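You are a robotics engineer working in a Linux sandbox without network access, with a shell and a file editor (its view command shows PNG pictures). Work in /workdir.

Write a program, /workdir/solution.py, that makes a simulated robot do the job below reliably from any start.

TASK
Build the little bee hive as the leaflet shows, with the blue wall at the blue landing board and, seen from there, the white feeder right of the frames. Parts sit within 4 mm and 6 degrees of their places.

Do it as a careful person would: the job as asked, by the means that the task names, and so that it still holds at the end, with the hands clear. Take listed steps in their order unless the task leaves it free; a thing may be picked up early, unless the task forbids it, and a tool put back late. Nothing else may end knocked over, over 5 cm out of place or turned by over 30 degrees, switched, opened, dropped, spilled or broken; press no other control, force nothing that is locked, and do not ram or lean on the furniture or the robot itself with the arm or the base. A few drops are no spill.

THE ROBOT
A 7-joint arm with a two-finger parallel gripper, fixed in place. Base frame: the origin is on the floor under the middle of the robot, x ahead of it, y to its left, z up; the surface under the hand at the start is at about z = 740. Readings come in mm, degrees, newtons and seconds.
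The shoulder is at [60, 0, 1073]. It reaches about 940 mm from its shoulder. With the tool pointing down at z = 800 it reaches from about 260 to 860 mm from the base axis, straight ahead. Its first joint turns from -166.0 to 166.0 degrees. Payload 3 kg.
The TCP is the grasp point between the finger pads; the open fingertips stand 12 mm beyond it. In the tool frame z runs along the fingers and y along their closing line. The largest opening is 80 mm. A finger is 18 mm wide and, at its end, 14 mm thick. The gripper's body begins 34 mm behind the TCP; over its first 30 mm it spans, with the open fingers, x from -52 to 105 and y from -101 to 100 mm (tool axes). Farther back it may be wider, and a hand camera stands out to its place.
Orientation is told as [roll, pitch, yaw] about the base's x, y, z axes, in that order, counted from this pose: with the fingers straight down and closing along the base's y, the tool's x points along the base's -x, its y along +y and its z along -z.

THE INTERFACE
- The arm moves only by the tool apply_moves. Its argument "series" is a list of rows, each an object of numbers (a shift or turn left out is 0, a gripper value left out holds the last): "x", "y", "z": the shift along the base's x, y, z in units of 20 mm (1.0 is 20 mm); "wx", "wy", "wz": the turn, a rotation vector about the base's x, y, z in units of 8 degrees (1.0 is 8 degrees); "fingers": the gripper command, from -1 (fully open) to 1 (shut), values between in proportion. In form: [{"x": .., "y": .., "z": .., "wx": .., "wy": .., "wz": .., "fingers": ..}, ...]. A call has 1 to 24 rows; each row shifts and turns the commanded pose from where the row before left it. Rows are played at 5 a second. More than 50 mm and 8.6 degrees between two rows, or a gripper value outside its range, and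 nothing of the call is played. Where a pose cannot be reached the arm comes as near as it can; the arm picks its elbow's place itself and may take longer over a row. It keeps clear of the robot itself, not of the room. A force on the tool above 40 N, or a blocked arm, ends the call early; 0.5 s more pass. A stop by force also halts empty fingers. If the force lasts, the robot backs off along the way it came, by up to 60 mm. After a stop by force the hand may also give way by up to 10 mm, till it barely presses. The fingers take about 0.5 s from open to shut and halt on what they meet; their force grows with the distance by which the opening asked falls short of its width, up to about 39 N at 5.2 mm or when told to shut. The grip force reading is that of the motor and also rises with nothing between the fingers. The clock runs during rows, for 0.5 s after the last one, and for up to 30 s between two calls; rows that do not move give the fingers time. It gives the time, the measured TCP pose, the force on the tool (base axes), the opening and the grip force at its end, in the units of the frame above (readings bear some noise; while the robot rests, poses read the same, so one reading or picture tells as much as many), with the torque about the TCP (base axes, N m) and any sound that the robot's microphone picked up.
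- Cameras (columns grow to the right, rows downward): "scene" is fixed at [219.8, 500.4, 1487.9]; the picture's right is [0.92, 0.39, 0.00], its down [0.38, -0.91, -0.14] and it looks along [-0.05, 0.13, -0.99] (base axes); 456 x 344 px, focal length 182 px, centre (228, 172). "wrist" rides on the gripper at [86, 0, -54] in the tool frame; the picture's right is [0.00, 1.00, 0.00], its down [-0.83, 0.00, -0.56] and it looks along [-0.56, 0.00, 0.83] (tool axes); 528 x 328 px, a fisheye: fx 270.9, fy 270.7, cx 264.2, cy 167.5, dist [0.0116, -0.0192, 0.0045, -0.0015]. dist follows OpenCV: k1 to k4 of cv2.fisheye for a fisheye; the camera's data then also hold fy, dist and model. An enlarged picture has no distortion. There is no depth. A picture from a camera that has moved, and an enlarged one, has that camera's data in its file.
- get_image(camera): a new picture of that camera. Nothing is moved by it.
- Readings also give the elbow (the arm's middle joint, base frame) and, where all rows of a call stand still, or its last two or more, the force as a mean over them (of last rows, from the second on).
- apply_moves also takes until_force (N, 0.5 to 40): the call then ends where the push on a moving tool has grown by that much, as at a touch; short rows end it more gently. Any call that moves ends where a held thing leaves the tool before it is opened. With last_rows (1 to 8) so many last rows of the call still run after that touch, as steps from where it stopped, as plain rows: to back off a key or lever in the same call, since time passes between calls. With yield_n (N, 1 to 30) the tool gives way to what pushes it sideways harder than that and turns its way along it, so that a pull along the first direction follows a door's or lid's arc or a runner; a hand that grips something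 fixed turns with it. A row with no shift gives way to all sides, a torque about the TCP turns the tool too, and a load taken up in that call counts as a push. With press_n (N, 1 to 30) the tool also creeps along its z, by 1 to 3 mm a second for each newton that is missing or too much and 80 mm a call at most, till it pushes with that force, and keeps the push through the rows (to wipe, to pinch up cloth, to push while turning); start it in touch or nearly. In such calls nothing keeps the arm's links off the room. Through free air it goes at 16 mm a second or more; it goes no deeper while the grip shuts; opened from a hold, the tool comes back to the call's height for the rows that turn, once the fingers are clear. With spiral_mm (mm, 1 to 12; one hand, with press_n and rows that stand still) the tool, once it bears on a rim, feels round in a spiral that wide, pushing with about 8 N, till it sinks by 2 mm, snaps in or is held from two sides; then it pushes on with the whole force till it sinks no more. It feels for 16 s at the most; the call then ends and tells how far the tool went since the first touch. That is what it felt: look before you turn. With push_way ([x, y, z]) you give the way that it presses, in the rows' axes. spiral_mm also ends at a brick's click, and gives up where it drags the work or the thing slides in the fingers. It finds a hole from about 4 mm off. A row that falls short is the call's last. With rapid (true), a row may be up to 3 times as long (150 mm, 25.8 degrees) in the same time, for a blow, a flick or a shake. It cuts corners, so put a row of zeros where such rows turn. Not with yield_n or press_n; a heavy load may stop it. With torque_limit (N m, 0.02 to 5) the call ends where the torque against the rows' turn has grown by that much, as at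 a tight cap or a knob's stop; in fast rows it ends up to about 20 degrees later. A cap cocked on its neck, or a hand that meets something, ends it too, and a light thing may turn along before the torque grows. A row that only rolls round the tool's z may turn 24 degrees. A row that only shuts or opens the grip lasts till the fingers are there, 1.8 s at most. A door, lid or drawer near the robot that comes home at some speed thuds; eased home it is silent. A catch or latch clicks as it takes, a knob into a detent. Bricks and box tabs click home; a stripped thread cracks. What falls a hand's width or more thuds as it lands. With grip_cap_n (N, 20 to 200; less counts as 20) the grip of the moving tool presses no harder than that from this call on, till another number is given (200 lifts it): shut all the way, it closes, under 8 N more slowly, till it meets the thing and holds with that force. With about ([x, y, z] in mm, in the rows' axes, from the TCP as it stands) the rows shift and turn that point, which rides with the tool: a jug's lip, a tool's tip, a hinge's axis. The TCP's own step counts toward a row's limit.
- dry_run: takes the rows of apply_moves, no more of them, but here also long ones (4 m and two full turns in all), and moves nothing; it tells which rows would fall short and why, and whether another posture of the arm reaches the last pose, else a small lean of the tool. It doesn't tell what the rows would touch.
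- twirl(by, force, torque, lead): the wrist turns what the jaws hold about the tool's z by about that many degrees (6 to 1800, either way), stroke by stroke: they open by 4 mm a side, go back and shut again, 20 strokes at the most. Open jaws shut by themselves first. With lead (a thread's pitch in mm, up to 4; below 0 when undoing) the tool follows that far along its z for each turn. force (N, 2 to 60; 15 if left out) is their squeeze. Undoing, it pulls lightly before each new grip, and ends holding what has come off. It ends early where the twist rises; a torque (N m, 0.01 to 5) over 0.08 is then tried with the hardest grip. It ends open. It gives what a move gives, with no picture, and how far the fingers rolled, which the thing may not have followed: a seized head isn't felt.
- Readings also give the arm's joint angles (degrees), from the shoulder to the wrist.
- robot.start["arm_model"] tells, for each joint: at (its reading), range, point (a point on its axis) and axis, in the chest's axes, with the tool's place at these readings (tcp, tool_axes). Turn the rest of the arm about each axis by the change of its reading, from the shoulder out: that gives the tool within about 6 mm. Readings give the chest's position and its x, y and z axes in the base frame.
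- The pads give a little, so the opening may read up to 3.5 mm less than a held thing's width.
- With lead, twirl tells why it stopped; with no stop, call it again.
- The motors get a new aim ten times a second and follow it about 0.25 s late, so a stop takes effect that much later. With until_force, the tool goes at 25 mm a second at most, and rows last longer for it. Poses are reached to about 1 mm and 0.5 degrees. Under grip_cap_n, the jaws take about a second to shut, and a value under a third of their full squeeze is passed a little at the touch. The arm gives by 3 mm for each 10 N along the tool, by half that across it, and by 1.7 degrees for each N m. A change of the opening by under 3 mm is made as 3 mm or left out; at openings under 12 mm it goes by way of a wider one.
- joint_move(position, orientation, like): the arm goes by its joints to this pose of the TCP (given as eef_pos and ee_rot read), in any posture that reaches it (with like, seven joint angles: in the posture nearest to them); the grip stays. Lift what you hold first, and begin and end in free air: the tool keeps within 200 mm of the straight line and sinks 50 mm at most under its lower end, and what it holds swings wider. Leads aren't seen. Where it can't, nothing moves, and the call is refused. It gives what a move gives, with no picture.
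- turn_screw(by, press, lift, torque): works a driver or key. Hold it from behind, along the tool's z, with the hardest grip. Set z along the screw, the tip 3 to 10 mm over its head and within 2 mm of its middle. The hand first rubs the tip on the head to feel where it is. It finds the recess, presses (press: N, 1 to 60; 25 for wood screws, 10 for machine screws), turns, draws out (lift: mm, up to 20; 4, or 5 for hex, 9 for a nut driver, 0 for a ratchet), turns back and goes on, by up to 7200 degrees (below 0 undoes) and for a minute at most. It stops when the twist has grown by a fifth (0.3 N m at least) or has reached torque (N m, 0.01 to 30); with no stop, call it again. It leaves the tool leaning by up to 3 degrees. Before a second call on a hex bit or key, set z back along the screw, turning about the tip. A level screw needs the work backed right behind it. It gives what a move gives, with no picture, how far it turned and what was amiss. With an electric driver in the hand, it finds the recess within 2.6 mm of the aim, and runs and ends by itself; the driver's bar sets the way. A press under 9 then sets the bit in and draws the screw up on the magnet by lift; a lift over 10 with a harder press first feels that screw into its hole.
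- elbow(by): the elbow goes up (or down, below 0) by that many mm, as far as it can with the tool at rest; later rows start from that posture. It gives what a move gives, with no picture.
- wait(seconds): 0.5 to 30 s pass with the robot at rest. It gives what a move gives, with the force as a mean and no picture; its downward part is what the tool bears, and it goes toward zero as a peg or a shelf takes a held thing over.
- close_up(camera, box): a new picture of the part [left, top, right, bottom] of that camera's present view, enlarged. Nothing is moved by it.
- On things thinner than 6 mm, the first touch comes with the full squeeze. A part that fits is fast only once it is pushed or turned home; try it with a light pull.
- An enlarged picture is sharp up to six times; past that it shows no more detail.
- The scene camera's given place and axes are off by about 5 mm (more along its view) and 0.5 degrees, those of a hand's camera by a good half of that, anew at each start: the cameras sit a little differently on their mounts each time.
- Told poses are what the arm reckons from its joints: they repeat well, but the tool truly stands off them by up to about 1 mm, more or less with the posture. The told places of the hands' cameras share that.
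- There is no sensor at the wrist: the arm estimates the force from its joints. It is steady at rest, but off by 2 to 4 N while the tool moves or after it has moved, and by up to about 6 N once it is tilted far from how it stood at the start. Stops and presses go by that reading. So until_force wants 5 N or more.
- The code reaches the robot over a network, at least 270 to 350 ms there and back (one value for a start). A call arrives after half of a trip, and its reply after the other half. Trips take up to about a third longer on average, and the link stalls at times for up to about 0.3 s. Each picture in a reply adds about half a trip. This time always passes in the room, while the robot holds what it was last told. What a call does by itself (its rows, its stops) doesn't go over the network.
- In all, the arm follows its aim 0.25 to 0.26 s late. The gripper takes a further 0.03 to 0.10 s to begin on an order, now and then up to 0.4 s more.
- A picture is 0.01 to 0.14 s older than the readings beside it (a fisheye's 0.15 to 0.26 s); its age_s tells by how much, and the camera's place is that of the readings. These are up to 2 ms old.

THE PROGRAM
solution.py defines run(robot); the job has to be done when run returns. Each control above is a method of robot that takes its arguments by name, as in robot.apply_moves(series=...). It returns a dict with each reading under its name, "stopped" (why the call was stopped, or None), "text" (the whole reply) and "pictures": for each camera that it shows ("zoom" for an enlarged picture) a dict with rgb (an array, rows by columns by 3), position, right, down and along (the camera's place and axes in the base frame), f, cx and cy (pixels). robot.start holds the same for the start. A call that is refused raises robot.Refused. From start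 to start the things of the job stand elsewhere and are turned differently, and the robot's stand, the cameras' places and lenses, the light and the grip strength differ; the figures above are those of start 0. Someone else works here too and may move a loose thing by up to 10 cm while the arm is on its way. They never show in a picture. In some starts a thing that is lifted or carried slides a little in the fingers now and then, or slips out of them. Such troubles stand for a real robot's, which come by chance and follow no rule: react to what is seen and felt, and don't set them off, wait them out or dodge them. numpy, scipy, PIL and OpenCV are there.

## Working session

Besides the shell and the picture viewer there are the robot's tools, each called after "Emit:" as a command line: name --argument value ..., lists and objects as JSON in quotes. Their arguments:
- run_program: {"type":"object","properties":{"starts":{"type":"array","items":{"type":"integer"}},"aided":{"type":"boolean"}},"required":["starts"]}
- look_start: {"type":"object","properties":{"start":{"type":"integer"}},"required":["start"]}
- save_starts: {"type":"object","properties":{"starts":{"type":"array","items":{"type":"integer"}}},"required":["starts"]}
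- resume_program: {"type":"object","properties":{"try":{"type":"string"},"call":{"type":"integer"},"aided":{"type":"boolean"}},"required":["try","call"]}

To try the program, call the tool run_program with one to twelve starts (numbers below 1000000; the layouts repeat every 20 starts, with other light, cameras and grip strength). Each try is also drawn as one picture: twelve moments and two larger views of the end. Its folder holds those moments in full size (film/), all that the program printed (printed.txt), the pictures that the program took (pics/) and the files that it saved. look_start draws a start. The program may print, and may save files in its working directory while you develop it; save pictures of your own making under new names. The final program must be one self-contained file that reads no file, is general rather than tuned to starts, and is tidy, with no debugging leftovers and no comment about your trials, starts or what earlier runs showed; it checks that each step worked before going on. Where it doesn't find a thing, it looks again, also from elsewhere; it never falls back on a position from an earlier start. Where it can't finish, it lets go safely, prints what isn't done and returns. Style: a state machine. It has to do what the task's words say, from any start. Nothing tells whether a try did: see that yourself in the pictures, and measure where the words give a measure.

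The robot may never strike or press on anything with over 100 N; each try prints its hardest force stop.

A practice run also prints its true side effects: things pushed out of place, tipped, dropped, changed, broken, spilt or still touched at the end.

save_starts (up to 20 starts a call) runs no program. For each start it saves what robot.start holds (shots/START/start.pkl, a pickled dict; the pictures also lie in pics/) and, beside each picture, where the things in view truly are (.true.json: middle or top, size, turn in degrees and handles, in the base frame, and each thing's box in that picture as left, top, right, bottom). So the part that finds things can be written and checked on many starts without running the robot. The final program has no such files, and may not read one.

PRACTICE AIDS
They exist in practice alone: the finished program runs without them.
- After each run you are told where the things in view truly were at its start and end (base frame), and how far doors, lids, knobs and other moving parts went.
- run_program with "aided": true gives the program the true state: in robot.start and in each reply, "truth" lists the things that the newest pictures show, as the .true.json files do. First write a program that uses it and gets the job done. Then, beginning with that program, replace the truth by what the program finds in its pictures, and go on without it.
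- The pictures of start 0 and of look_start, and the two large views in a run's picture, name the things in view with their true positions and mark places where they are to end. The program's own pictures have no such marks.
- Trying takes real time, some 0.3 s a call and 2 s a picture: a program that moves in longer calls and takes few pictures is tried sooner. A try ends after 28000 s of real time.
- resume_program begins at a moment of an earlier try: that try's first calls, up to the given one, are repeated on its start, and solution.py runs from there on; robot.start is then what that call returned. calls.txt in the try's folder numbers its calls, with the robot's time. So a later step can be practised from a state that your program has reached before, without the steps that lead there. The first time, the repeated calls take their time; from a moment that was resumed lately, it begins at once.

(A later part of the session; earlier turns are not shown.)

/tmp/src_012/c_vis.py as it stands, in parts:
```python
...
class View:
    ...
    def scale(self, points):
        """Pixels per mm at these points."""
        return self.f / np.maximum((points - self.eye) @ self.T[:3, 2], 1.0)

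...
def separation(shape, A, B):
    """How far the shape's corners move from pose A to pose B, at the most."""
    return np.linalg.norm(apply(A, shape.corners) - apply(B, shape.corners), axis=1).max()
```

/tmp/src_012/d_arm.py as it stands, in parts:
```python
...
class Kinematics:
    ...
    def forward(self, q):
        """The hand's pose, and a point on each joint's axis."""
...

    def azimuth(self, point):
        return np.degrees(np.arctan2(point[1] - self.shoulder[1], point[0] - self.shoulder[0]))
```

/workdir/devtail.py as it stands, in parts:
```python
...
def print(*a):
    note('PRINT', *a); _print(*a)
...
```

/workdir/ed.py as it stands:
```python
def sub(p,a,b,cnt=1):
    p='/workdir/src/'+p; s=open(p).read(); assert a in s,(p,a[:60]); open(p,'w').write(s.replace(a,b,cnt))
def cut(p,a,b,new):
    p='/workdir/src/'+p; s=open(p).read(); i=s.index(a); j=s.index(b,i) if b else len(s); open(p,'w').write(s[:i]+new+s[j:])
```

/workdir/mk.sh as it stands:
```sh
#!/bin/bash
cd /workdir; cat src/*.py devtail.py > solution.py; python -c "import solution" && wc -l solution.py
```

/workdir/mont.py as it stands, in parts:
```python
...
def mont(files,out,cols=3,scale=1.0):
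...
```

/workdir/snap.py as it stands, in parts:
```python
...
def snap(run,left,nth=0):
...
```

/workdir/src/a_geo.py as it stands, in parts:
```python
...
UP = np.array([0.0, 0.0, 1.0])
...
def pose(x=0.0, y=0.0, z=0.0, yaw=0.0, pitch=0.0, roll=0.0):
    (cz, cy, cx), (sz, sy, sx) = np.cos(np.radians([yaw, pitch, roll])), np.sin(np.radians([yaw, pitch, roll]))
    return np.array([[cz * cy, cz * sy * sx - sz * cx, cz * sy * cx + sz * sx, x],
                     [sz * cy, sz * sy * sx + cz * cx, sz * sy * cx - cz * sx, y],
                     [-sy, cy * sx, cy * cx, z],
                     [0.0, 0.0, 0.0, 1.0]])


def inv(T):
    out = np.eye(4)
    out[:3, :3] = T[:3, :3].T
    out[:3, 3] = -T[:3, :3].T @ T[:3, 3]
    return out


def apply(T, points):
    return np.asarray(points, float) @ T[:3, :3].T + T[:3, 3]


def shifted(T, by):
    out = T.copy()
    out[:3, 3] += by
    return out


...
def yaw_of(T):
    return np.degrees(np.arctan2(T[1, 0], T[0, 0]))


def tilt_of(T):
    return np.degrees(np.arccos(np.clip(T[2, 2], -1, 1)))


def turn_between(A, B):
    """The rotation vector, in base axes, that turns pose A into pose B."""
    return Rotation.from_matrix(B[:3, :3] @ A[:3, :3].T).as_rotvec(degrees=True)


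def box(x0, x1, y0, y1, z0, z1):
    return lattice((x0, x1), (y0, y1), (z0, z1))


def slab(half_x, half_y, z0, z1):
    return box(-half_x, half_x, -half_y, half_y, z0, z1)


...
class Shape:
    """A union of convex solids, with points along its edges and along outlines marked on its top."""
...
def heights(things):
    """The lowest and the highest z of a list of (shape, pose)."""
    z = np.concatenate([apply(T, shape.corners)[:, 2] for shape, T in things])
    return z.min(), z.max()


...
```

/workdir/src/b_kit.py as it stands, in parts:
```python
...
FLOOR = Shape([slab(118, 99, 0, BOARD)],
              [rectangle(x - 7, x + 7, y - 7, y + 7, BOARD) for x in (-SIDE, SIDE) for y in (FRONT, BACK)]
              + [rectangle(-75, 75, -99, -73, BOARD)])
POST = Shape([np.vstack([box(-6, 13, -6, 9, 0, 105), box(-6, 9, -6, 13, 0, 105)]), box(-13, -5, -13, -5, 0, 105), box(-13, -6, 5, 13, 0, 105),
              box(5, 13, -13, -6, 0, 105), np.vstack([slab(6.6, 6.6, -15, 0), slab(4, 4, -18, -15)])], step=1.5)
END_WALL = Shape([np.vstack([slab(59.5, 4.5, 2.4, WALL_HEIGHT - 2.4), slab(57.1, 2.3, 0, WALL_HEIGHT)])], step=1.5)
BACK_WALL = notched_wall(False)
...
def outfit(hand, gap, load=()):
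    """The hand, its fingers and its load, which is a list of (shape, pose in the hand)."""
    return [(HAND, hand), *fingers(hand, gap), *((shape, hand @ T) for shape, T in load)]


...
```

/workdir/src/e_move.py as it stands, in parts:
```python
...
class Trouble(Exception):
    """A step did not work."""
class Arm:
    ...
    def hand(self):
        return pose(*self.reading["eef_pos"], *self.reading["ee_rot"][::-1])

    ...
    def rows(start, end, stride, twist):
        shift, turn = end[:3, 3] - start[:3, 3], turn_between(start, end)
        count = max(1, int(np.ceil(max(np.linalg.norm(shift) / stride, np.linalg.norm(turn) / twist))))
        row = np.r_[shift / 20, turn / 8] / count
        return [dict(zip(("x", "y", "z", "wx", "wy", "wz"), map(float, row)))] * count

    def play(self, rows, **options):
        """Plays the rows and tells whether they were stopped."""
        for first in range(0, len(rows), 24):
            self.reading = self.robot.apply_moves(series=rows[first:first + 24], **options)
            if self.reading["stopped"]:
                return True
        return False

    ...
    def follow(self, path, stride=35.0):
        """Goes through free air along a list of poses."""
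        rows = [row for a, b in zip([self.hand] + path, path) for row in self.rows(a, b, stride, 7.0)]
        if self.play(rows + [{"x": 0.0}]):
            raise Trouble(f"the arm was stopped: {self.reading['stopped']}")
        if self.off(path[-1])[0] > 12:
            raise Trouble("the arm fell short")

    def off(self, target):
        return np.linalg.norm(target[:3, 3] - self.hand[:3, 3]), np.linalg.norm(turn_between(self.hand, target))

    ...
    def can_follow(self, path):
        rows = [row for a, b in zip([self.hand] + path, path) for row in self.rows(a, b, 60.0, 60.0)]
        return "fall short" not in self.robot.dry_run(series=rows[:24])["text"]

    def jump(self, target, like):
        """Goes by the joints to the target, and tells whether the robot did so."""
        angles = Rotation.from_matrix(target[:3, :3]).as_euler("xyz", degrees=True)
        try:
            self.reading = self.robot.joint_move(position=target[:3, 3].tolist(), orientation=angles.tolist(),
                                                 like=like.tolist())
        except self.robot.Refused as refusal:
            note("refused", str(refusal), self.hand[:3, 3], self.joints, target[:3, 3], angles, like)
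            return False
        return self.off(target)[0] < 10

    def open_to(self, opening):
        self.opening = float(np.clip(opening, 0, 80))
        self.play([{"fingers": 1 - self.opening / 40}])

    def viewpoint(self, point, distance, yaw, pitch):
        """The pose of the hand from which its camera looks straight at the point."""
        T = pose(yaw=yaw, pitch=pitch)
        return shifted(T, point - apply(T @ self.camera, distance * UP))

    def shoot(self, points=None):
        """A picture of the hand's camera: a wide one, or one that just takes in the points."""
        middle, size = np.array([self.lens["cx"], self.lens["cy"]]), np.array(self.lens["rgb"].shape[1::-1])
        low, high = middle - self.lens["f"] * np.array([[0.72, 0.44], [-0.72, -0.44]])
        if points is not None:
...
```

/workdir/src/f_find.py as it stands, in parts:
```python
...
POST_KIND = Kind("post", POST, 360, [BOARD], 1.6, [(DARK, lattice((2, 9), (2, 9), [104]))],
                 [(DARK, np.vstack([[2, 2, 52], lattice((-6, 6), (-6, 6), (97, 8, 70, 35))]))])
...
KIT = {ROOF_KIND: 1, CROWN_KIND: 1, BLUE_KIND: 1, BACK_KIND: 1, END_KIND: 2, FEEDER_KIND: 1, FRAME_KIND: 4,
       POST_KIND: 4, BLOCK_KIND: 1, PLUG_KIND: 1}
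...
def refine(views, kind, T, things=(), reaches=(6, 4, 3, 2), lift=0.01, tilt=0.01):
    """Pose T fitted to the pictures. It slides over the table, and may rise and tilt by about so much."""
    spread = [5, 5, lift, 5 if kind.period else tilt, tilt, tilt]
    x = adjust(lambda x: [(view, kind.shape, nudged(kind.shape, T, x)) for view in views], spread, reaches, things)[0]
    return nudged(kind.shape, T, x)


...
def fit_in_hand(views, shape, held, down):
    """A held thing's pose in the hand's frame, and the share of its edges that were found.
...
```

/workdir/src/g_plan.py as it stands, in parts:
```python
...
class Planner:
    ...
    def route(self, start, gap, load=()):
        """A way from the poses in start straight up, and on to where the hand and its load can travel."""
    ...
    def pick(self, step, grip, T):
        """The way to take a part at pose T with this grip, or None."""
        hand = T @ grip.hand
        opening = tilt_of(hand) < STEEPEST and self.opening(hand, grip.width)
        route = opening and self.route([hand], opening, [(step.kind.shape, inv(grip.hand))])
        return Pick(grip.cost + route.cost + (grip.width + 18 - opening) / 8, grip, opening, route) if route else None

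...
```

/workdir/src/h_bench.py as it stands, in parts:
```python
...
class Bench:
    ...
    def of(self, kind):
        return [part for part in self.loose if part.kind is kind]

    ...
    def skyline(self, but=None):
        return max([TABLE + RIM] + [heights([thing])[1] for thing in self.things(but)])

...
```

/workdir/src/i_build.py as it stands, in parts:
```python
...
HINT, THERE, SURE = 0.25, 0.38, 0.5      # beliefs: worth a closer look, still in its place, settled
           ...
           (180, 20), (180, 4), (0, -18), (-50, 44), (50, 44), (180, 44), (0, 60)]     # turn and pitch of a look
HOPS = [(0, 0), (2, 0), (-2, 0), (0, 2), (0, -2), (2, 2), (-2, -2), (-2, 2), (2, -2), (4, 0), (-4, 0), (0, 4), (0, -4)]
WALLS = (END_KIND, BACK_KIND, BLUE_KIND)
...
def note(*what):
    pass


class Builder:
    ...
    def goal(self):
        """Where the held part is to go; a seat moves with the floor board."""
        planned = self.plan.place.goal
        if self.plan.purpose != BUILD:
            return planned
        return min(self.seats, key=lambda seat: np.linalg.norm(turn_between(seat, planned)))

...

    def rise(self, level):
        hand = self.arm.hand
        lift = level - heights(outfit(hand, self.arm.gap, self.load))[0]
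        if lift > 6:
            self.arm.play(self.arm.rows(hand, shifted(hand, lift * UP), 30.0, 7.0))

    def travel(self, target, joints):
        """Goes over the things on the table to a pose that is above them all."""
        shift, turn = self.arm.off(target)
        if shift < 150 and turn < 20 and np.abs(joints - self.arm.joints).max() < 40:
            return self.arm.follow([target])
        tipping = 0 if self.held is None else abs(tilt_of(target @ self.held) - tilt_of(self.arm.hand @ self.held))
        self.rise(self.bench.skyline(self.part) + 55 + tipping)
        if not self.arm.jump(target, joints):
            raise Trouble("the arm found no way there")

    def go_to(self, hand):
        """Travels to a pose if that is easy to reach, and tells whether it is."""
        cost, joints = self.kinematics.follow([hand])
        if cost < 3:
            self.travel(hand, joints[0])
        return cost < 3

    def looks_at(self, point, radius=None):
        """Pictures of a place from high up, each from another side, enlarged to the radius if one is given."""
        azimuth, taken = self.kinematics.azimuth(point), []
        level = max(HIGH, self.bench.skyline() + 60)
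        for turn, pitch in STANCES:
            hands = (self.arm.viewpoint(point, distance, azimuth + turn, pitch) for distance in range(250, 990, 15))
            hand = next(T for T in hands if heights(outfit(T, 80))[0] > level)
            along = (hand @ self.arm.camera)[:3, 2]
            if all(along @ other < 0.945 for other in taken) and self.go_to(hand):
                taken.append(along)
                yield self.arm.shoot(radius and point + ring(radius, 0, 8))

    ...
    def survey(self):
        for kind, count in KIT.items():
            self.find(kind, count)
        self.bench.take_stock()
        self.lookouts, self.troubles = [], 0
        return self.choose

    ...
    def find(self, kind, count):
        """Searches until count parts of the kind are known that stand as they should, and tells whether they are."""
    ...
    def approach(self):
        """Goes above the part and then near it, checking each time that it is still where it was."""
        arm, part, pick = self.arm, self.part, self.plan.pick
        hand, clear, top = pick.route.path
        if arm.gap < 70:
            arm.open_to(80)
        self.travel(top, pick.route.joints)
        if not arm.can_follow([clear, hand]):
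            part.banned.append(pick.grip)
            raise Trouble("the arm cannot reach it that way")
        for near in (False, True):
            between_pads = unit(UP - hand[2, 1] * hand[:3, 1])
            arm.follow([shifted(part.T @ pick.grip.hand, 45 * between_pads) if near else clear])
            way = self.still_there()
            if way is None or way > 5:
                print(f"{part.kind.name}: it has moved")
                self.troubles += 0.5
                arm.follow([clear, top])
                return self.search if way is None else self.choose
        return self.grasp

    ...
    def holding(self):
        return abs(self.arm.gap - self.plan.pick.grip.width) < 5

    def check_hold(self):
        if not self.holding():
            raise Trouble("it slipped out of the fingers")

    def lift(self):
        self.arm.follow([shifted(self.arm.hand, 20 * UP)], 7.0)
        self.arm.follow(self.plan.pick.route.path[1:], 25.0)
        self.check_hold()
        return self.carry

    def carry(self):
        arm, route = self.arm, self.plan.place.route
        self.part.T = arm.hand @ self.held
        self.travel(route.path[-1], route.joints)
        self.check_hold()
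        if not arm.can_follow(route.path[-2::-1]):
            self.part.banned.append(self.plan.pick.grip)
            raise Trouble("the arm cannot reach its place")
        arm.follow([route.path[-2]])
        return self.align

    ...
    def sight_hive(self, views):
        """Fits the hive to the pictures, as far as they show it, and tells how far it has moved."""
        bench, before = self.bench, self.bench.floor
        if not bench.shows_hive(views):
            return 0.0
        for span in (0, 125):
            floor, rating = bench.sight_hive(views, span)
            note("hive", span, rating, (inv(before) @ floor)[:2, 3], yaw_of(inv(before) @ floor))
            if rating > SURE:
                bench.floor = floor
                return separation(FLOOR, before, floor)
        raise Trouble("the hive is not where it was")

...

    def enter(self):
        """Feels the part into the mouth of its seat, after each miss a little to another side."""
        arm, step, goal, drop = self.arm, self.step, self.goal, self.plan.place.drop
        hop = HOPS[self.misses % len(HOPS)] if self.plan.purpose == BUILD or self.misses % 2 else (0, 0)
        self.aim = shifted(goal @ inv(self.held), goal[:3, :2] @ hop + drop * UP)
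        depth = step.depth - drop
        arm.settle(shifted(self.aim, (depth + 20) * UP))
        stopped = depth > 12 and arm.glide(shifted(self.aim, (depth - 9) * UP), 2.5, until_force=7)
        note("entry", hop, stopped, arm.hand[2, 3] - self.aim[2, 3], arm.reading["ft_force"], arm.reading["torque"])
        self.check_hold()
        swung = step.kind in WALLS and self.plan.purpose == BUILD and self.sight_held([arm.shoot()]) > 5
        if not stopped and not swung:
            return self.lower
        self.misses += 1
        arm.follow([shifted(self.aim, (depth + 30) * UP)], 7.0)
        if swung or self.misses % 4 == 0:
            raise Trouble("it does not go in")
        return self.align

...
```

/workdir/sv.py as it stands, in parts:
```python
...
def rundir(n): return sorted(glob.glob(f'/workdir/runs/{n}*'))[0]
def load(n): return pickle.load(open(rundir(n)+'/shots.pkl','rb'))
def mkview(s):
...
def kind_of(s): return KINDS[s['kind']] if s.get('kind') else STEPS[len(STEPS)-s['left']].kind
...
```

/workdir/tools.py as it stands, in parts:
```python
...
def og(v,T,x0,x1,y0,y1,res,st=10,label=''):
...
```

View /workdir/pics/m.png

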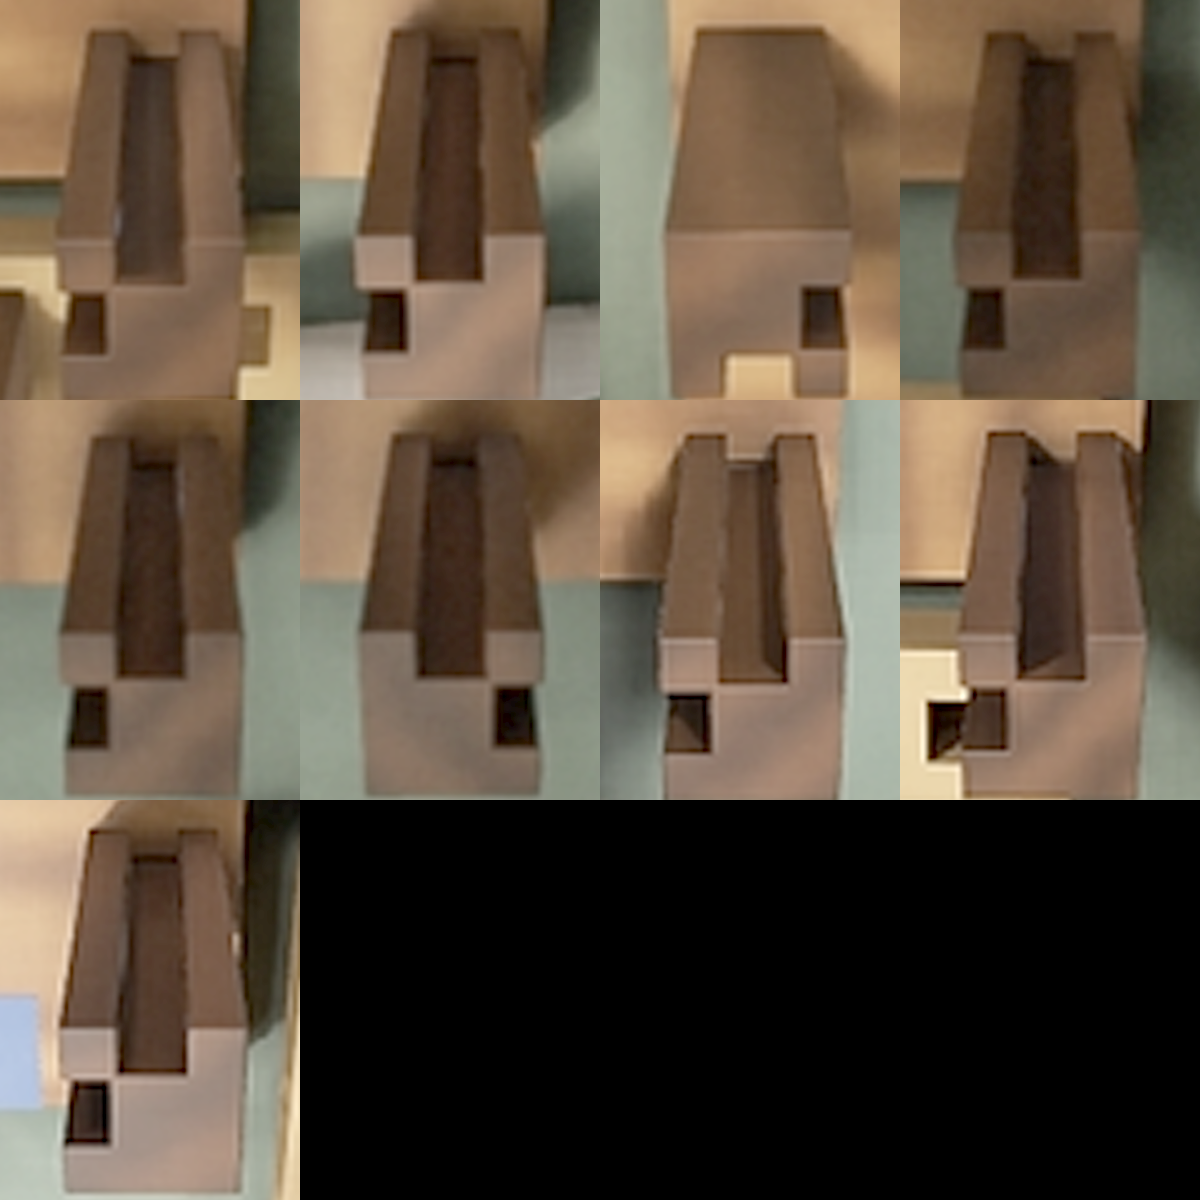

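```bash
cd /workdir && cat > t31.py <<'E'
from sv import *
ims=[]
for run in ('014_start32','014_start21','012_start0'):
    S=load(run)
    idx=[i for i,s in enumerate(S) if s['name'] in('approach',) and s['kind']=='post'][1::2][:4]
    for i in idx:
        s=S[i]; v=mkview(s); T=refine([v],POST_KIND,s['part'])
        im=og(v,T@pose(z=105),-18,18,-18,18,0.09,5,f'{v.scale(T[None,:3,3]+105*UP)[0]:.1f}')
        im=(255*(im/255.)**0.7).astype(np.uint8); ims.append(im)
mont(ims[:8],'pics/m.png',4,1)
E
python t31.py
```

```text
Traceback (most recent call last):
  File "/workdir/t31.py", line 5, in <module>
    idx=[i for i,s in enumerate(S) if s['name'] in('approach',) and s['kind']=='post'][1::2][:4]
                                                                    ~^^^^^^^^
KeyError: 'kind'
```

View /workdir/pics/m.png

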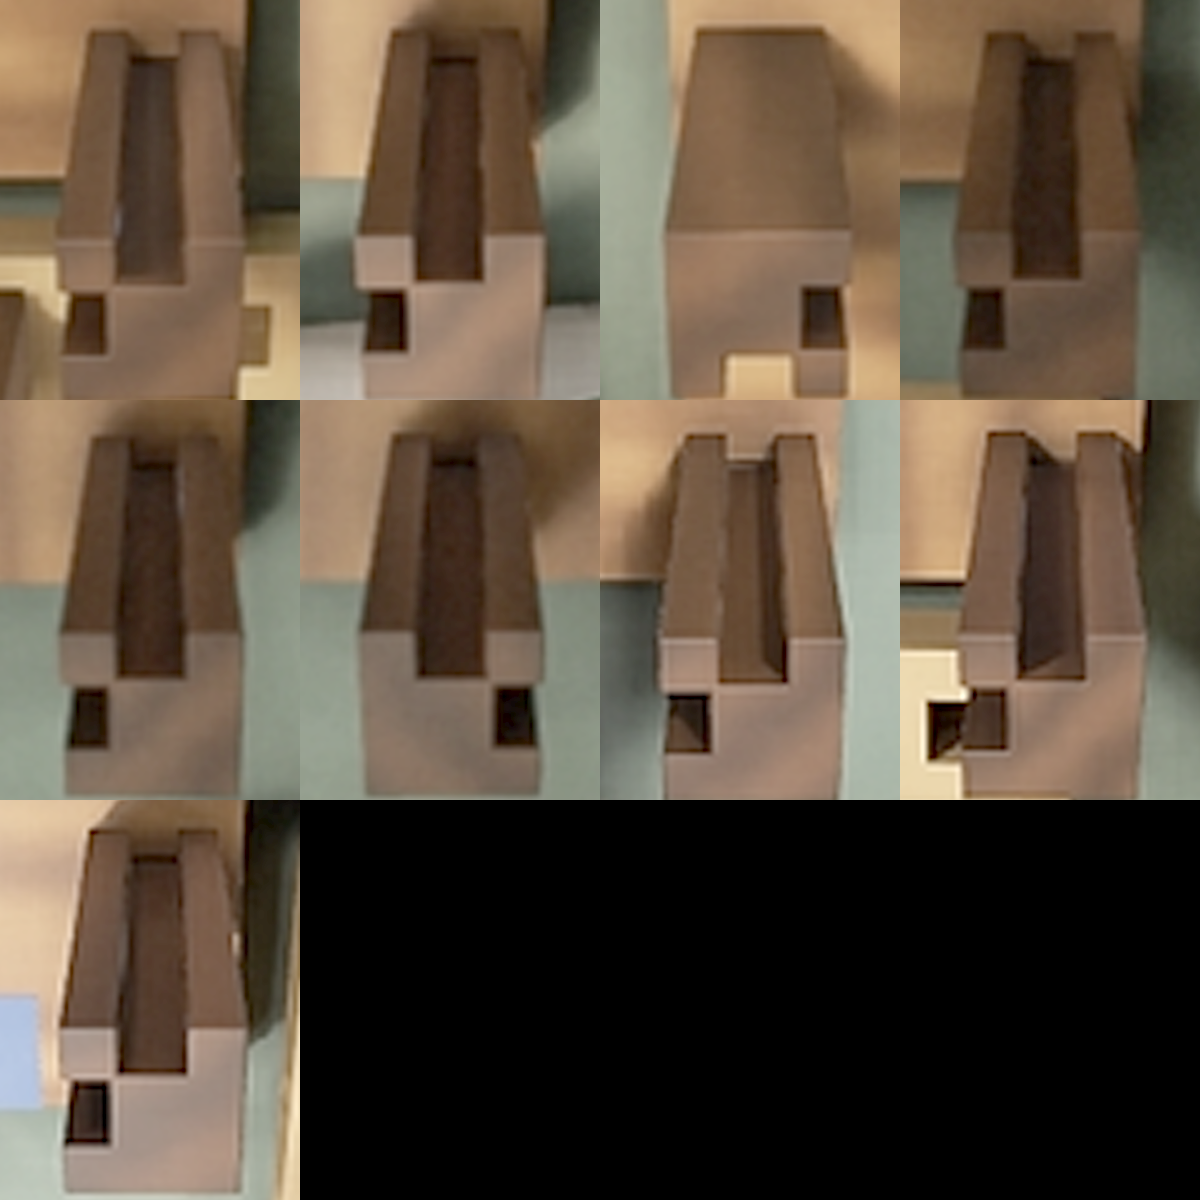

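```bash
cd /workdir && sed -i "s/,'012_start0')/)/" t31.py && python t31.py
```

```text
(no output)
```

View /workdir/pics/m.png

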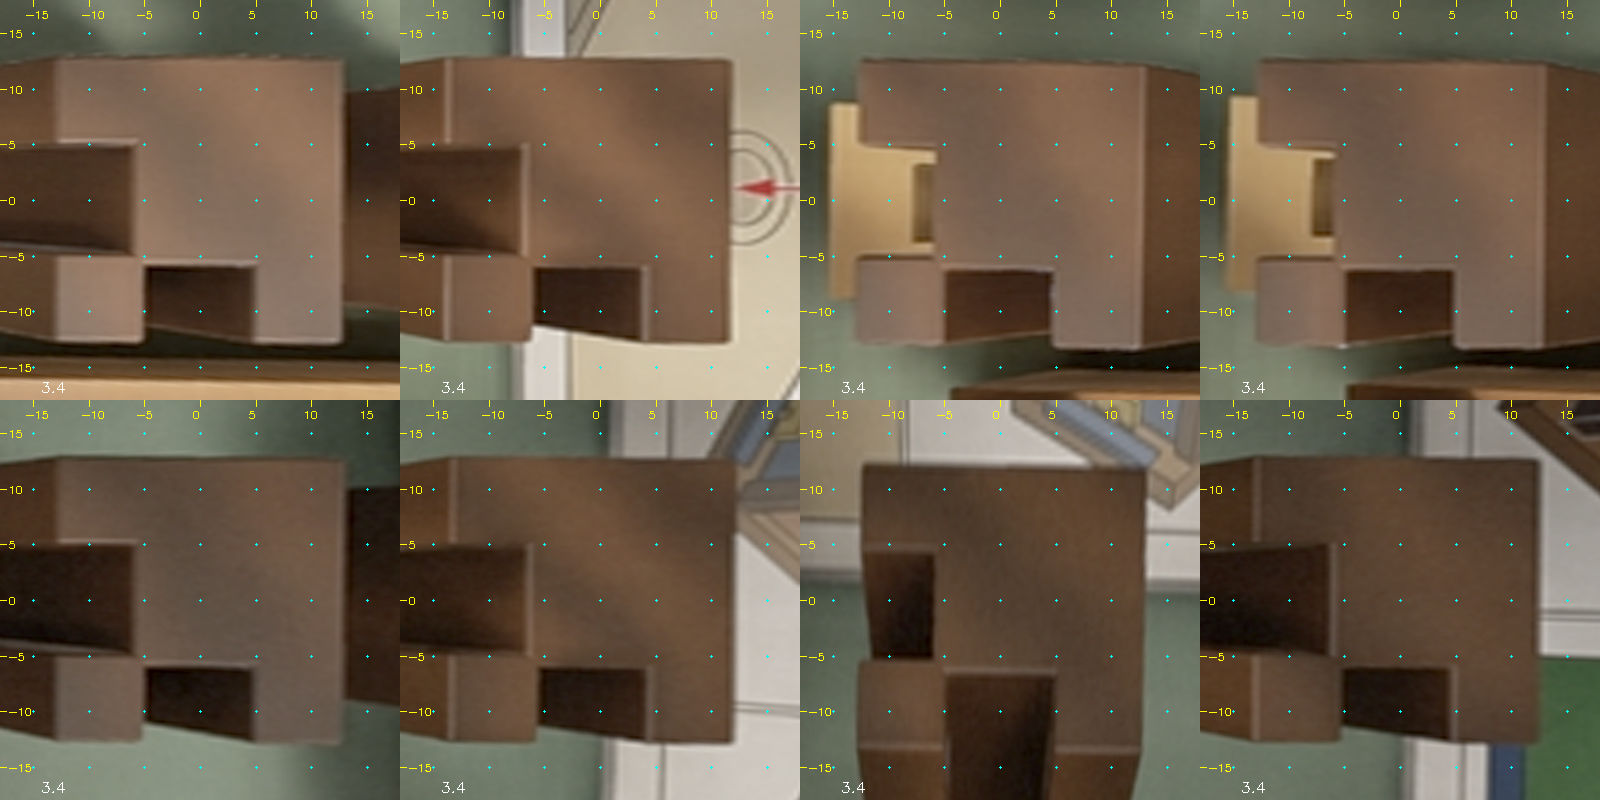

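```bash
cd /workdir && python - <<'E'
from ed import *
cut('b_kit.py','POST = Shape(','END_WALL','''POST = Shape([box(-6, 13, -6, 13, 0, 105), box(-13, -5, -13, -5, 0, 105), box(-13, -6, 5, 13, 0, 105),
              box(5, 13, -13, -6, 0, 105), np.vstack([slab(6.6, 6.6, -15, 0), slab(4, 4, -18, -15)])], step=1.5)
''')
E
cat > t30.py <<'E'
from sv import *
for run in sys.argv[1:]:
    S=load(run); N=open(rundir(run)+'/notes.txt').read().splitlines()
    for i,s in enumerate(S):
        if s['name']!='align' or s['held'] is None or i+1>=len(S) or S[i-1]['name']!='align': continue
        kind=kind_of(s); sh=kind.shape; v=mkview(s)
        looks,share=fit_in_hand([v],sh,s['held'],-v.hand[2,:3])
        foot=sh.corners[:,2].min()*UP
        a,b=apply(v.hand@s['held'],foot),apply(v.hand@looks,foot); ray=b-v.eye; c=b+ray*(a[2]-b[2])/ray[2]
        R=pose(yaw=yaw_of(v.hand))[:3,:3]
        e=next((n for n in N[s['note']:] if ' entry ' in n or 'pushed' in n),'')
        print(run[4:],i,kind.name[:7].ljust(7),'tilt',round(tilt_of(v.hand)),f'{share:.2f}',(b-a)@R,((c-a)@R)[:2],np.round(turn_between(v.hand@s['held'],v.hand@looks)@R,1),' '.join(e.split()[2:5]))
E
OMP_NUM_THREADS=1 python t30.py 014_start25 014_start32 014_start21 012_start0
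```

```text
start25 32 post    tilt 0 0.65 [ 0.78 -0.38 -1.62] [-0.04 -0.39] [0.1 1.  0. ] [0.,0.] False 9.
start25 37 post    tilt 0 0.84 [ 0.8  -0.51 -0.62] [ 0.48 -0.52] [-0.   0.9 -0.1] [0.,0.] False 9.5
start25 42 post    tilt 0 0.89 [ 2.82 -0.62 -1.71] [ 1.92 -0.63] [-0.3  0.4 -0.1] [0.,0.] True 17.8
start25 43 post    tilt 0 0.88 [ 2.55 -0.62 -1.59] [ 1.71 -0.64] [-0.2  0.4 -0.1] [2.,0.] True 17.9
start25 44 post    tilt 0 0.90 [ 3.44 -0.62 -1.56] [ 2.63 -0.64] [-0.2 -0.3 -0.1] [2.,0.] True 17.9
start25 45 post    tilt 0 0.87 [ 2.56 -0.7  -1.64] [ 1.71 -0.71] [-0.3  0.4 -0.1] [-2.,0.] True 16.9
start25 46 post    tilt 0 0.89 [ 2.94 -0.74 -1.64] [ 2.08 -0.75] [-0.3  0.2 -0.1] [-2.,0.] True 16.9
start25 47 post    tilt 0 0.89 [ 2.44 -0.75 -1.6 ] [ 1.6  -0.77] [-0.3  0.5 -0.1] [0.,2.] True 18.
start25 48 post    tilt 0 0.89 [ 2.72 -0.73 -1.57] [ 1.89 -0.75] [-0.3  0.3 -0.1] [0.,2.] True 18.
start25 56 post    tilt 0 0.90 [ 2.46 -0.67 -1.11] [ 1.88 -0.68] [-0.2  0.6 -0.1] [0.,-2.] False 9.7
start25 65 post    tilt 0 0.93 [ 1.15 -0.04 -0.67] [ 0.8  -0.05] [ 0.3 -0.  -0.1] [0.,0.] False 8.9
start25 70 notched tilt 0 0.68 [-0.34 -0.57 -0.14] [-0.42 -0.57] [0.  0.3 0.1] [0.,0.] False 96.2
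start25 76 end wal tilt 0 0.61 [-0.8  -0.5  -1.52] [-1.64 -0.52] [ 0.1  0.8 -0. ] [0.,0.] False 96.
start25 82 end wal tilt 15 0.56 [ 0.48 -0.55  3.45] [ 1.9  -0.53] [ 0.  -0.4  0. ] [0.,0.] False 95.6
start25 88 blue wa tilt 15 0.70 [ 0.38 -0.62 -0.71] [ 0.08 -0.63] [ 0. -0. -0.] [0.,0.] False 95.9
start25 98 frame   tilt 0 0.79 [-0.55 -0.51 -0.82] [-1.02 -0.53] [-0.   0.4 -0. ] [0.,0.] False 74.8
start25 107 frame   tilt 0 0.70 [-5.28 -0.29 -0.09] [-5.33 -0.29] [ 0.   2.8 -0.3] [0.,0.] False 83.3
start25 116 frame   tilt 0 0.78 [-1.81 -0.62 -1.58] [-2.74 -0.62] [0.  0.9 0.1] [0.,0.] False 82.8
start25 125 frame   tilt 0 0.84 [-1.53 -0.65 -0.47] [-1.79 -0.65] [-0.   0.7  0.2] [0.,0.] False 83.4
start25 134 feeder  tilt 0 0.63 [ 1.09 -0.71 -0.41] [ 0.84 -0.72] [ 0.  -0.2 -0.1] [0.,0.] False 71.3
start25 139 crown b tilt 0 0.87 [-0.85 -0.49 -0.49] [-1.41 -0.5 ] [-0.  -0.2  0.1] [0.,0.] False 20.
start25 148 plug    tilt 0 0.70 [ 0.79 -0.64 -1.22] [-0.46 -0.66] [-0.1  0.2 -0. ] [0.,0.] False 6.1
start25 153 roof    tilt 28 0.93 [ 1.36 -0.53 -1.05] [ 1.14 -0.53] [-0.1  0.1  0.1] [0.,0.] False 16.5
start32 29 post    tilt 0 0.90 [ 0.4   0.28 -0.97] [-0.13  0.29] [ 0.1  0.8 -0. ] [0.,0.] False 9.1
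start32 34 post    tilt 0 0.94 [ 0.95  0.14 -1.23] [0.29 0.15] [0.  0.4 0.1] [0.,0.] False 9.4
start32 39 post    tilt 0 0.91 [ 1.85 -0.23 -0.68] [ 1.48 -0.22] [-0.3  0.1  0.2] [0.,0.] True 14.7
start32 40 post    tilt 0 0.93 [ 1.35  0.04 -0.58] [1.03 0.05] [-0.1  0.2  0.1] [2.,0.] True 17.7
start32 41 post    tilt 0 0.92 [ 1.32  0.05 -0.63] [0.98 0.05] [-0.1  0.3  0.1] [2.,0.] True 17.7
start32 42 post    tilt 0 0.94 [ 1.3   0.11 -0.61] [0.97 0.11] [-0.1  0.3  0.1] [-2.,0.] True 17.9
start32 43 post    tilt 0 0.91 [ 1.3   0.08 -0.65] [0.94 0.09] [-0.1  0.3  0.1] [-2.,0.] True 17.9
start32 44 post    tilt 0 0.92 [ 1.28  0.14 -0.62] [0.95 0.14] [-0.1  0.3  0.1] [0.,2.] True 15.7
start32 45 post    tilt 0 0.91 [ 1.27  0.12 -0.62] [0.93 0.13] [-0.1  0.4  0.1] [0.,2.] True 15.7
start32 46 post    tilt 0 0.92 [ 1.02  0.38 -0.49] [0.75 0.38] [ 0.1  0.4 -0. ] [0.,0.] False 9.1
start32 47 post    tilt 0 0.98 [ 1.34  0.13 -0.61] [1.   0.13] [-0.1  0.4 -0. ] [0.,0.] False 9.1
start32 51 post    tilt 0 0.97 [ 1.05  0.28 -1.48] [0.25 0.29] [ 0.   0.5 -0. ] [0.,-2.] False 9.3
start32 56 post    tilt 15 0.82 [-1.5   0.27  0.12] [-1.42  0.27] [0.  1.7 0. ] [0.,0.] False 9.7
start32 61 notched tilt 15 0.68 [ 0.06  0.26 -0.43] [-0.13  0.27] [0.  0.3 0.1] [0.,0.] False 96.5
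start32 67 end wal tilt 0 0.78 [-0.32  0.1  -0.14] [-0.4  0.1] [-0.  -0.1 -0.1] [0.,0.] False 96.
start32 73 end wal tilt 0 0.83 [-0.04  0.13 -0.36] [-0.25  0.13] [ 0.  -0.4 -0. ] [0.,0.] False 96.1
start32 83 blue wa tilt 0 0.69 [-0.14  0.12 -0.08] [-0.19  0.12] [-0.   0.2  0. ] [0.,0.] False 97.
start32 93 frame   tilt 0 0.88 [ 0.54  0.18 -1.18] [-0.16  0.2 ] [0.  0.2 0.1] [0.,0.] False 73.6
start32 98 frame   tilt 0 0.80 [ 0.48  0.15 -1.41] [-0.41  0.17] [0.  0.2 0.1] [0.,0.] False 83.5
start32 103 frame   tilt 0 0.83 [-0.12  0.18 -1.92] [-1.32  0.2 ] [0.  0.6 0.1] [0.,0.] False 83.4
start32 108 frame   tilt 0 0.80 [ 0.11  0.17 -1.23] [-0.67  0.18] [0.  0.3 0.1] [0.,0.] False 82.8
start32 113 feeder  tilt 0 0.75 [ 0.09  0.22 -1.05] [-0.55  0.23] [ 0.  -0.1 -0.1] [0.,0.] False 72.1
start32 118 crown b tilt 0 0.91 [-1.06  0.1  -0.26] [-1.38  0.11] [-0.1  0.1 -0.1] [0.,0.] False 20.1
start32 127 plug    tilt 0 0.80 [ 0.57  0.18 -0.54] [-0.01  0.19] [-0.1 -0.3 -0. ] [0.,0.] False 7.
start32 134 roof    tilt 15 0.96 [-0.02  0.12 -3.02] [-1.36  0.15] [-0.1  0.   0.1] [0.,0.] False 16.4
start21 30 post    tilt 0 0.91 [-0.47  0.12 -0.96] [-0.97  0.13] [-0.   0.5  0. ] [0.,0.] False 9.8
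start21 35 post    tilt 0 0.89 [ 0.52  0.14 -1.01] [-0.    0.15] [0.1 0.3 0.1] [0.,0.] False 8.5
start21 40 post    tilt 0 0.86 [ 0.83 -0.14 -1.64] [-0.03 -0.12] [-0.2  0.6  0.1] [0.,0.] False 8.9
start21 45 post    tilt 0 0.85 [ 0.53 -0.14 -0.89] [ 0.06 -0.13] [-0.2  0.5 -0.1] [0.,0.] False 10.
start21 50 notched tilt 15 0.72 [-0.52  0.42 -0.13] [-0.58  0.42] [0.1 0.2 0. ] [0.,0.] False 95.4
start21 56 end wal tilt 40 0.80 [-0.4   0.18 -0.08] [-0.4   0.18] [-0.1  0.3  0.1] [0.,0.] False 96.1
start21 62 end wal tilt 40 0.78 [ 0.43  0.14 -0.31] [0.43 0.14] [-0.1 -0.1  0.1] [0.,0.] False 95.2
start21 68 blue wa tilt 1 0.77 [-0.53  0.18 -0.33] [-0.72  0.18] [-0.   0.4 -0.1] [0.,0.] False 96.5
start21 78 frame   tilt 0 0.89 [-0.64  0.37 -0.52] [-0.92  0.38] [0.  0.3 0.1] [0.,0.] False 75.7
start21 83 frame   tilt 0 0.84 [ 0.07  0.21 -0.76] [-0.39  0.22] [-0.   0.5 -0.1] [0.,0.] False 83.2
start21 88 frame   tilt 0 0.77 [-1.86  0.21 -1.59] [-2.81  0.22] [-0.   1.  -0.1] [0.,0.] False 83.5
start21 93 frame   tilt 0 0.88 [ 0.76  0.34 -0.52] [0.46 0.34] [ 0.  -0.4  0.1] [0.,0.] False 83.2
start21 98 feeder  tilt 15 0.67 [0.27 0.23 0.52] [0.48 0.23] [ 0.  -0.2 -0.1] [0.,0.] False 71.3
start21 103 crown b tilt 0 0.93 [ 0.14  0.02 -0.71] [-0.65  0.04] [-0.6  0.3  0.1] [0.,0.] False 20.5
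start0 21 post    tilt 0 0.91 [ 1.74 -0.33  0.27] [ 1.88 -0.33] [-0.2 -0.3  0. ] [0.,0.] False 10.8
start0 28 post    tilt 0 0.75 [ 0.03  0.3  -0.59] [-0.28  0.3 ] [ 0.1  1.  -0. ] [0.,0.] False 10.5
start0 35 post    tilt 0 0.87 [-0.63 -0.1  -0.43] [-0.86 -0.1 ] [-0.1  0.8 -0. ] [0.,0.] False 11.5
start0 42 post    tilt 0 0.91 [ 0.33  0.37 -0.03] [0.32 0.37] [ 0.   1.4 -0.1] [0.,0.] False 11.2
start0 49 notched tilt 0 0.73 [-1.07  0.17 -0.07] [-1.11  0.17] [0.  0.4 0.1] [0.,0.] False 97.7
start0 57 end wal tilt 0 0.92 [-0.99  0.3  -0.35] [-1.19  0.29] [0.1 0.3 0.1] [0.,0.] False 98.5
start0 65 end wal tilt 0 0.85 [0.46 0.28 0.17] [0.56 0.28] [ 0.1 -0.1  0.1] [0.,0.] False 98.3
start0 73 blue wa tilt 15 0.77 [0.25 0.2  1.24] [0.8 0.2] [ 0.1 -0.2  0.1] [0.,0.] False 97.3
start0 81 entranc tilt 46 0.88 [ 0.83  0.29 -1.11] [0.78 0.28] [-0.   0.9 -0.2] False 0.35 [-1.5,-0.7,-0.6]
start0 87 frame   tilt 0 0.98 [ 0.33  0.17 -0.2 ] [0.22 0.17] [ 0.  -0.4 -0.1] [0.,0.] False 78.3
start0 94 frame   tilt 0 0.90 [0.24 0.11 0.08] [0.29 0.11] [-0.   0.1  0.1] [0.,0.] False 85.6
start0 101 frame   tilt 0 0.94 [ 0.59  0.09 -0.47] [0.3  0.09] [ 0.  -0.4  0.1] [0.,0.] False 84.2
start0 108 frame   tilt 1 0.78 [-0.63  0.08  0.2 ] [-0.52  0.08] [ 0.   0.4 -0. ] [0.,0.] False 85.
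start0 115 feeder  tilt 0 0.83 [ 0.58  0.05 -0.6 ] [0.23 0.05] [-0.   0.1  0.1] [0.,0.] False 73.7
start0 122 crown b tilt 0 0.94 [0.44 0.17 0.42] [0.93 0.17] [0.2 0.7 0.2] [0.,0.] False 8.6
start0 129 plug    tilt 0 0.76 [0.68 0.12 0.08] [0.77 0.12] [ 0.  -0.1  0. ] [0.,0.] False 8.6
start0 138 roof    tilt 28 0.95 [-0.3  -0.32 -1.29] [-0.67 -0.32] [-0.1 -0.3  0.1] [0.,0.] False 17.8
```

```bash
cd /workdir && python - <<'E'
from ed import *
sub('d_arm.py','''    def azimuth(self''','''    def legs(self, start, end, corners, splits=3):
        """Postures that lead from start to end so that the hand, with these corners, neither sinks nor swings wide."""
        def lows(q):
            T = self.forward(q)[0]
            return np.array([T[2, 3], apply(T, corners)[:, 2].min()])

        way, level = np.linspace(start, end, 9), np.minimum(lows(start), lows(end))
        places = np.array([self.forward(q)[0][:3, 3] for q in way])
        swerve = np.linalg.norm(places - np.linspace(places[0], places[-1], 9), axis=1).max()
        if not splits or (swerve < 180 and all((level - lows(q)).max() < 35 for q in way)):
            return [end]
        middle = way[4]
        for _ in range(4):
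            lever = np.array([lows(middle + step)[0] for step in np.eye(7)]) - lows(middle)[0]
            lack = max((level - lows(middle)).max(), 0)
            middle = np.clip(middle + lever * lack / (lever @ lever), self.low + 5, self.high - 5)
        return self.legs(start, middle, corners, splits - 1) + self.legs(middle, end, corners, splits - 1)

    def azimuth(self''')
cut('e_move.py','        except self.robot.Refused as refusal','    def open_to','''        except self.robot.Refused as refusal:
            note("refused", str(refusal), self.hand[:3, 3], self.joints, target[:3, 3], angles, like)
            return False
        if self.reading["stopped"]:
            raise Trouble(f"the arm was stopped: {self.reading['stopped']}")
        return self.off(target)[0] < 10

    def cross(self, target, like, load):
        """Goes through free air to a far target, by the joints or else straight, and tells whether it got there."""
        corners = np.vstack([apply(T, shape.corners) for shape, T in outfit(np.eye(4), self.gap, load)])
        for q in self.kinematics.legs(self.joints, like, corners)[:-1]:
            note("leg", q)
            self.jump(self.kinematics.forward(q)[0], q)
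        if not (self.jump(target, like) or self.jump(target, self.joints)) and self.can_follow([target]):
            self.follow([target])
        return self.off(target)[0] < 12

''')
cut('i_build.py','    def rise(self','    def looks_at','''    def rise(self, level):
        hand = self.arm.hand
        lift = level - heights(outfit(hand, self.arm.gap, self.load))[0]
        if lift > 6:
            self.arm.play(self.arm.rows(hand, shifted(hand, lift * UP), 30.0, 7.0))

    def travel(self, target, joints):
        """Goes over the things on the table to a pose that is above them all, and tells whether it got there."""
        shift, turn = self.arm.off(target)
        if shift < 150 and turn < 20 and np.abs(joints - self.arm.joints).max() < 40 and self.arm.can_follow([target]):
            self.arm.follow([target])
            return True
        self.rise(self.bench.skyline(self.part) + 55)
        self.check_hold()
        return self.arm.cross(target, joints, self.load)

    def go_to(self, hand):
        """Travels to a pose if that is easy to reach, and tells whether it did."""
        cost, joints = self.kinematics.follow([hand])
        return cost < 3 and self.travel(hand, joints[0])

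''')
sub('i_build.py','''        self.travel(top, pick.route.joints)
        if not arm.can_follow([clear, hand]):''','''        if not (self.travel(top, pick.route.joints) and arm.can_follow([clear, hand])):''')
sub('i_build.py','''        self.travel(route.path[-1], route.joints)
        self.check_hold()
        if not arm.can_follow(route.path[-2::-1]):''','''        if not (self.travel(route.path[-1], route.joints) and arm.can_follow(route.path[-2::-1])):''')
sub('i_build.py','''        if not self.holding():
            raise Trouble("it slipped''','''        if self.held is not None and not self.holding():
            raise Trouble("it slipped''')
sub('i_build.py','''        for kind, count in KIT.items():
            self.find(kind, count)''','''        for kind, count in KIT.items():
            if len(self.bench.of(kind)) < count:
                self.find(kind, count)''')
sub('i_build.py','HOPS = [(0, 0), (2, 0), (-2, 0), (0, 2), (0, -2), (2, 2), (-2, -2), (-2, 2), (2, -2), (4, 0), (-4, 0), (0, 4), (0, -4)]',
 'HOPS = 1.7 * np.array([(0, 0), (1, 0), (-1, 0), (0, 1), (0, -1), (1, 1), (-1, -1), (-1, 1), (1, -1),\n                       (2, 0), (-2, 0), (0, 2), (0, -2)])     # shifts of the aim after misses')
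sub('i_build.py','''        self.aim = shifted(goal @ inv(self.held), goal[:3, :2] @ hop + drop * UP)
''','''        self.aim = shifted(goal @ inv(self.held), goal[:3, :2] @ hop + drop * UP - self.stray())
''')
sub('i_build.py','''    def enter(self):''','''    def stray(self):
        """How far a held post's peg is seen beside the place that it is taken to have, at the same height."""
        if self.part.kind is not POST_KIND:
            return np.zeros(3)
        hand = self.arm.hand
        eye = (hand @ self.arm.camera @ self.arm.mount)[:3, 3]
        taken, seen = (apply(hand @ T, [0, 0, -15]) - eye for T in (self.held, self.looks))
        note("stray", seen * taken[2] / seen[2] - taken)
        return np.clip(seen * taken[2] / seen[2] - taken, -3, 3)

    def enter(self):''')
sub('i_build.py','''        self.check_hold()
        swung =''','''        stopped = stopped and arm.hand[2, 3] - self.aim[2, 3] > depth - 2
        self.check_hold()
        swung =''')
sub('i_build.py','if swung or self.misses % 4 == 0:','if swung or self.misses % 5 == 0:')
E
cat > t29.py <<'E'
from snap import *
import time
B=snap('014_start21',2); K=B.kinematics
a=np.array([110.4,31.9,-135.4,156.4,28.2,51.2,-138.5]); b=np.array([-38.69,-6.13,-0.53,137.84,-0.08,48.3,49.])
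corners = np.vstack([apply(T, shape.corners) for shape, T in outfit(np.eye(4), 30, [])])
t=time.time(); L=K.legs(a,b,corners); print(time.time()-t)
for q in L:
  for k in np.linspace(0,1,5):
    T,p=K.forward(a+k*(q-a)); print(a+k*(q-a),T[:3,3],round(tilt_of(T)))
  a=q
E
python t29.py; grep "hive \|verify\|seek\|PRINT" runs/014_start32*/notes.txt | tail -14
```

```text
0.012700080871582031
[ 110.4   31.9 -135.4  156.4   28.2   51.2 -138.5] [ 389.48 -167.65  980.72] 0
[  91.76   24.43 -120.29  148.44   24.47   50.61 -115.06] [ 414.25 -206.    965.43] 4
[  73.13   16.95 -105.17  140.49   20.75   50.01  -91.63] [ 444.9  -241.62  959.73] 4
[ 54.49   9.48 -90.06 132.53  17.02  49.42 -68.19] [ 479.23 -282.27  979.95] 3
[ 35.86   2.   -74.94 124.58  13.29  48.83 -44.75] [ 506.67 -335.12 1039.76] 11
[ 35.86   2.   -74.94 124.58  13.29  48.83 -44.75] [ 506.67 -335.12 1039.76] 11
[ 17.22  -0.03 -56.34 127.89   9.95  48.7  -21.31] [ 487.55 -325.98 1018.12] 8
[ -1.42  -2.06 -37.74 131.21   6.61  48.56   2.12] [ 469.09 -316.65 1006.82] 7
[-20.05  -4.1  -19.13 134.52   3.26  48.43  25.56] [ 450.37 -308.51 1000.91] 4
[-38.69  -6.13  -0.53 137.84  -0.08  48.3   49.  ] [ 430.14 -302.19  995.01] 0
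1042 STATE verify
1042 verify False 0.88 [-1.66,0.12,-0.08] 0.03
1059 seek 0.88 [327.09,620.95,869.02] 179.95 0.08
1059 hive 0. 0.83 [-0.16,-0.04] 0.02
1087 hive 0. 0.81 [1.5,-0.31] -0.01
1089 hive 0. 0.83 [0.07,-0.] -0.04
1107 STATE verify
1107 hive 0. 0.77 [0.1,0.32] 0.03
1107 verify True 0.81 [0.58,0.35,-0.68] 0.
1188 STATE verify
1188 verify False 0.86 [-0.17,0.28,-1.28] -0.27
1203 seek 0.85 [327.64,620.53,858.21] 179.62 0.21
1203 hive 0. 0.76 [-1.63,-0.15] 0.06
1203 PRINT The hive is built.
```

```bash
cd /workdir && python - <<'E'
from ed import *
cut('i_build.py','''            if rating > SURE:
                bench.floor = floor''','''        raise Trouble("the hive is not''','''            way = separation(FLOOR, before, floor)
            if rating > (THERE if way < 4 else SURE):
                bench.floor = floor
                return way
''')
E
./mk.sh
```

```text
1897 solution.py
```

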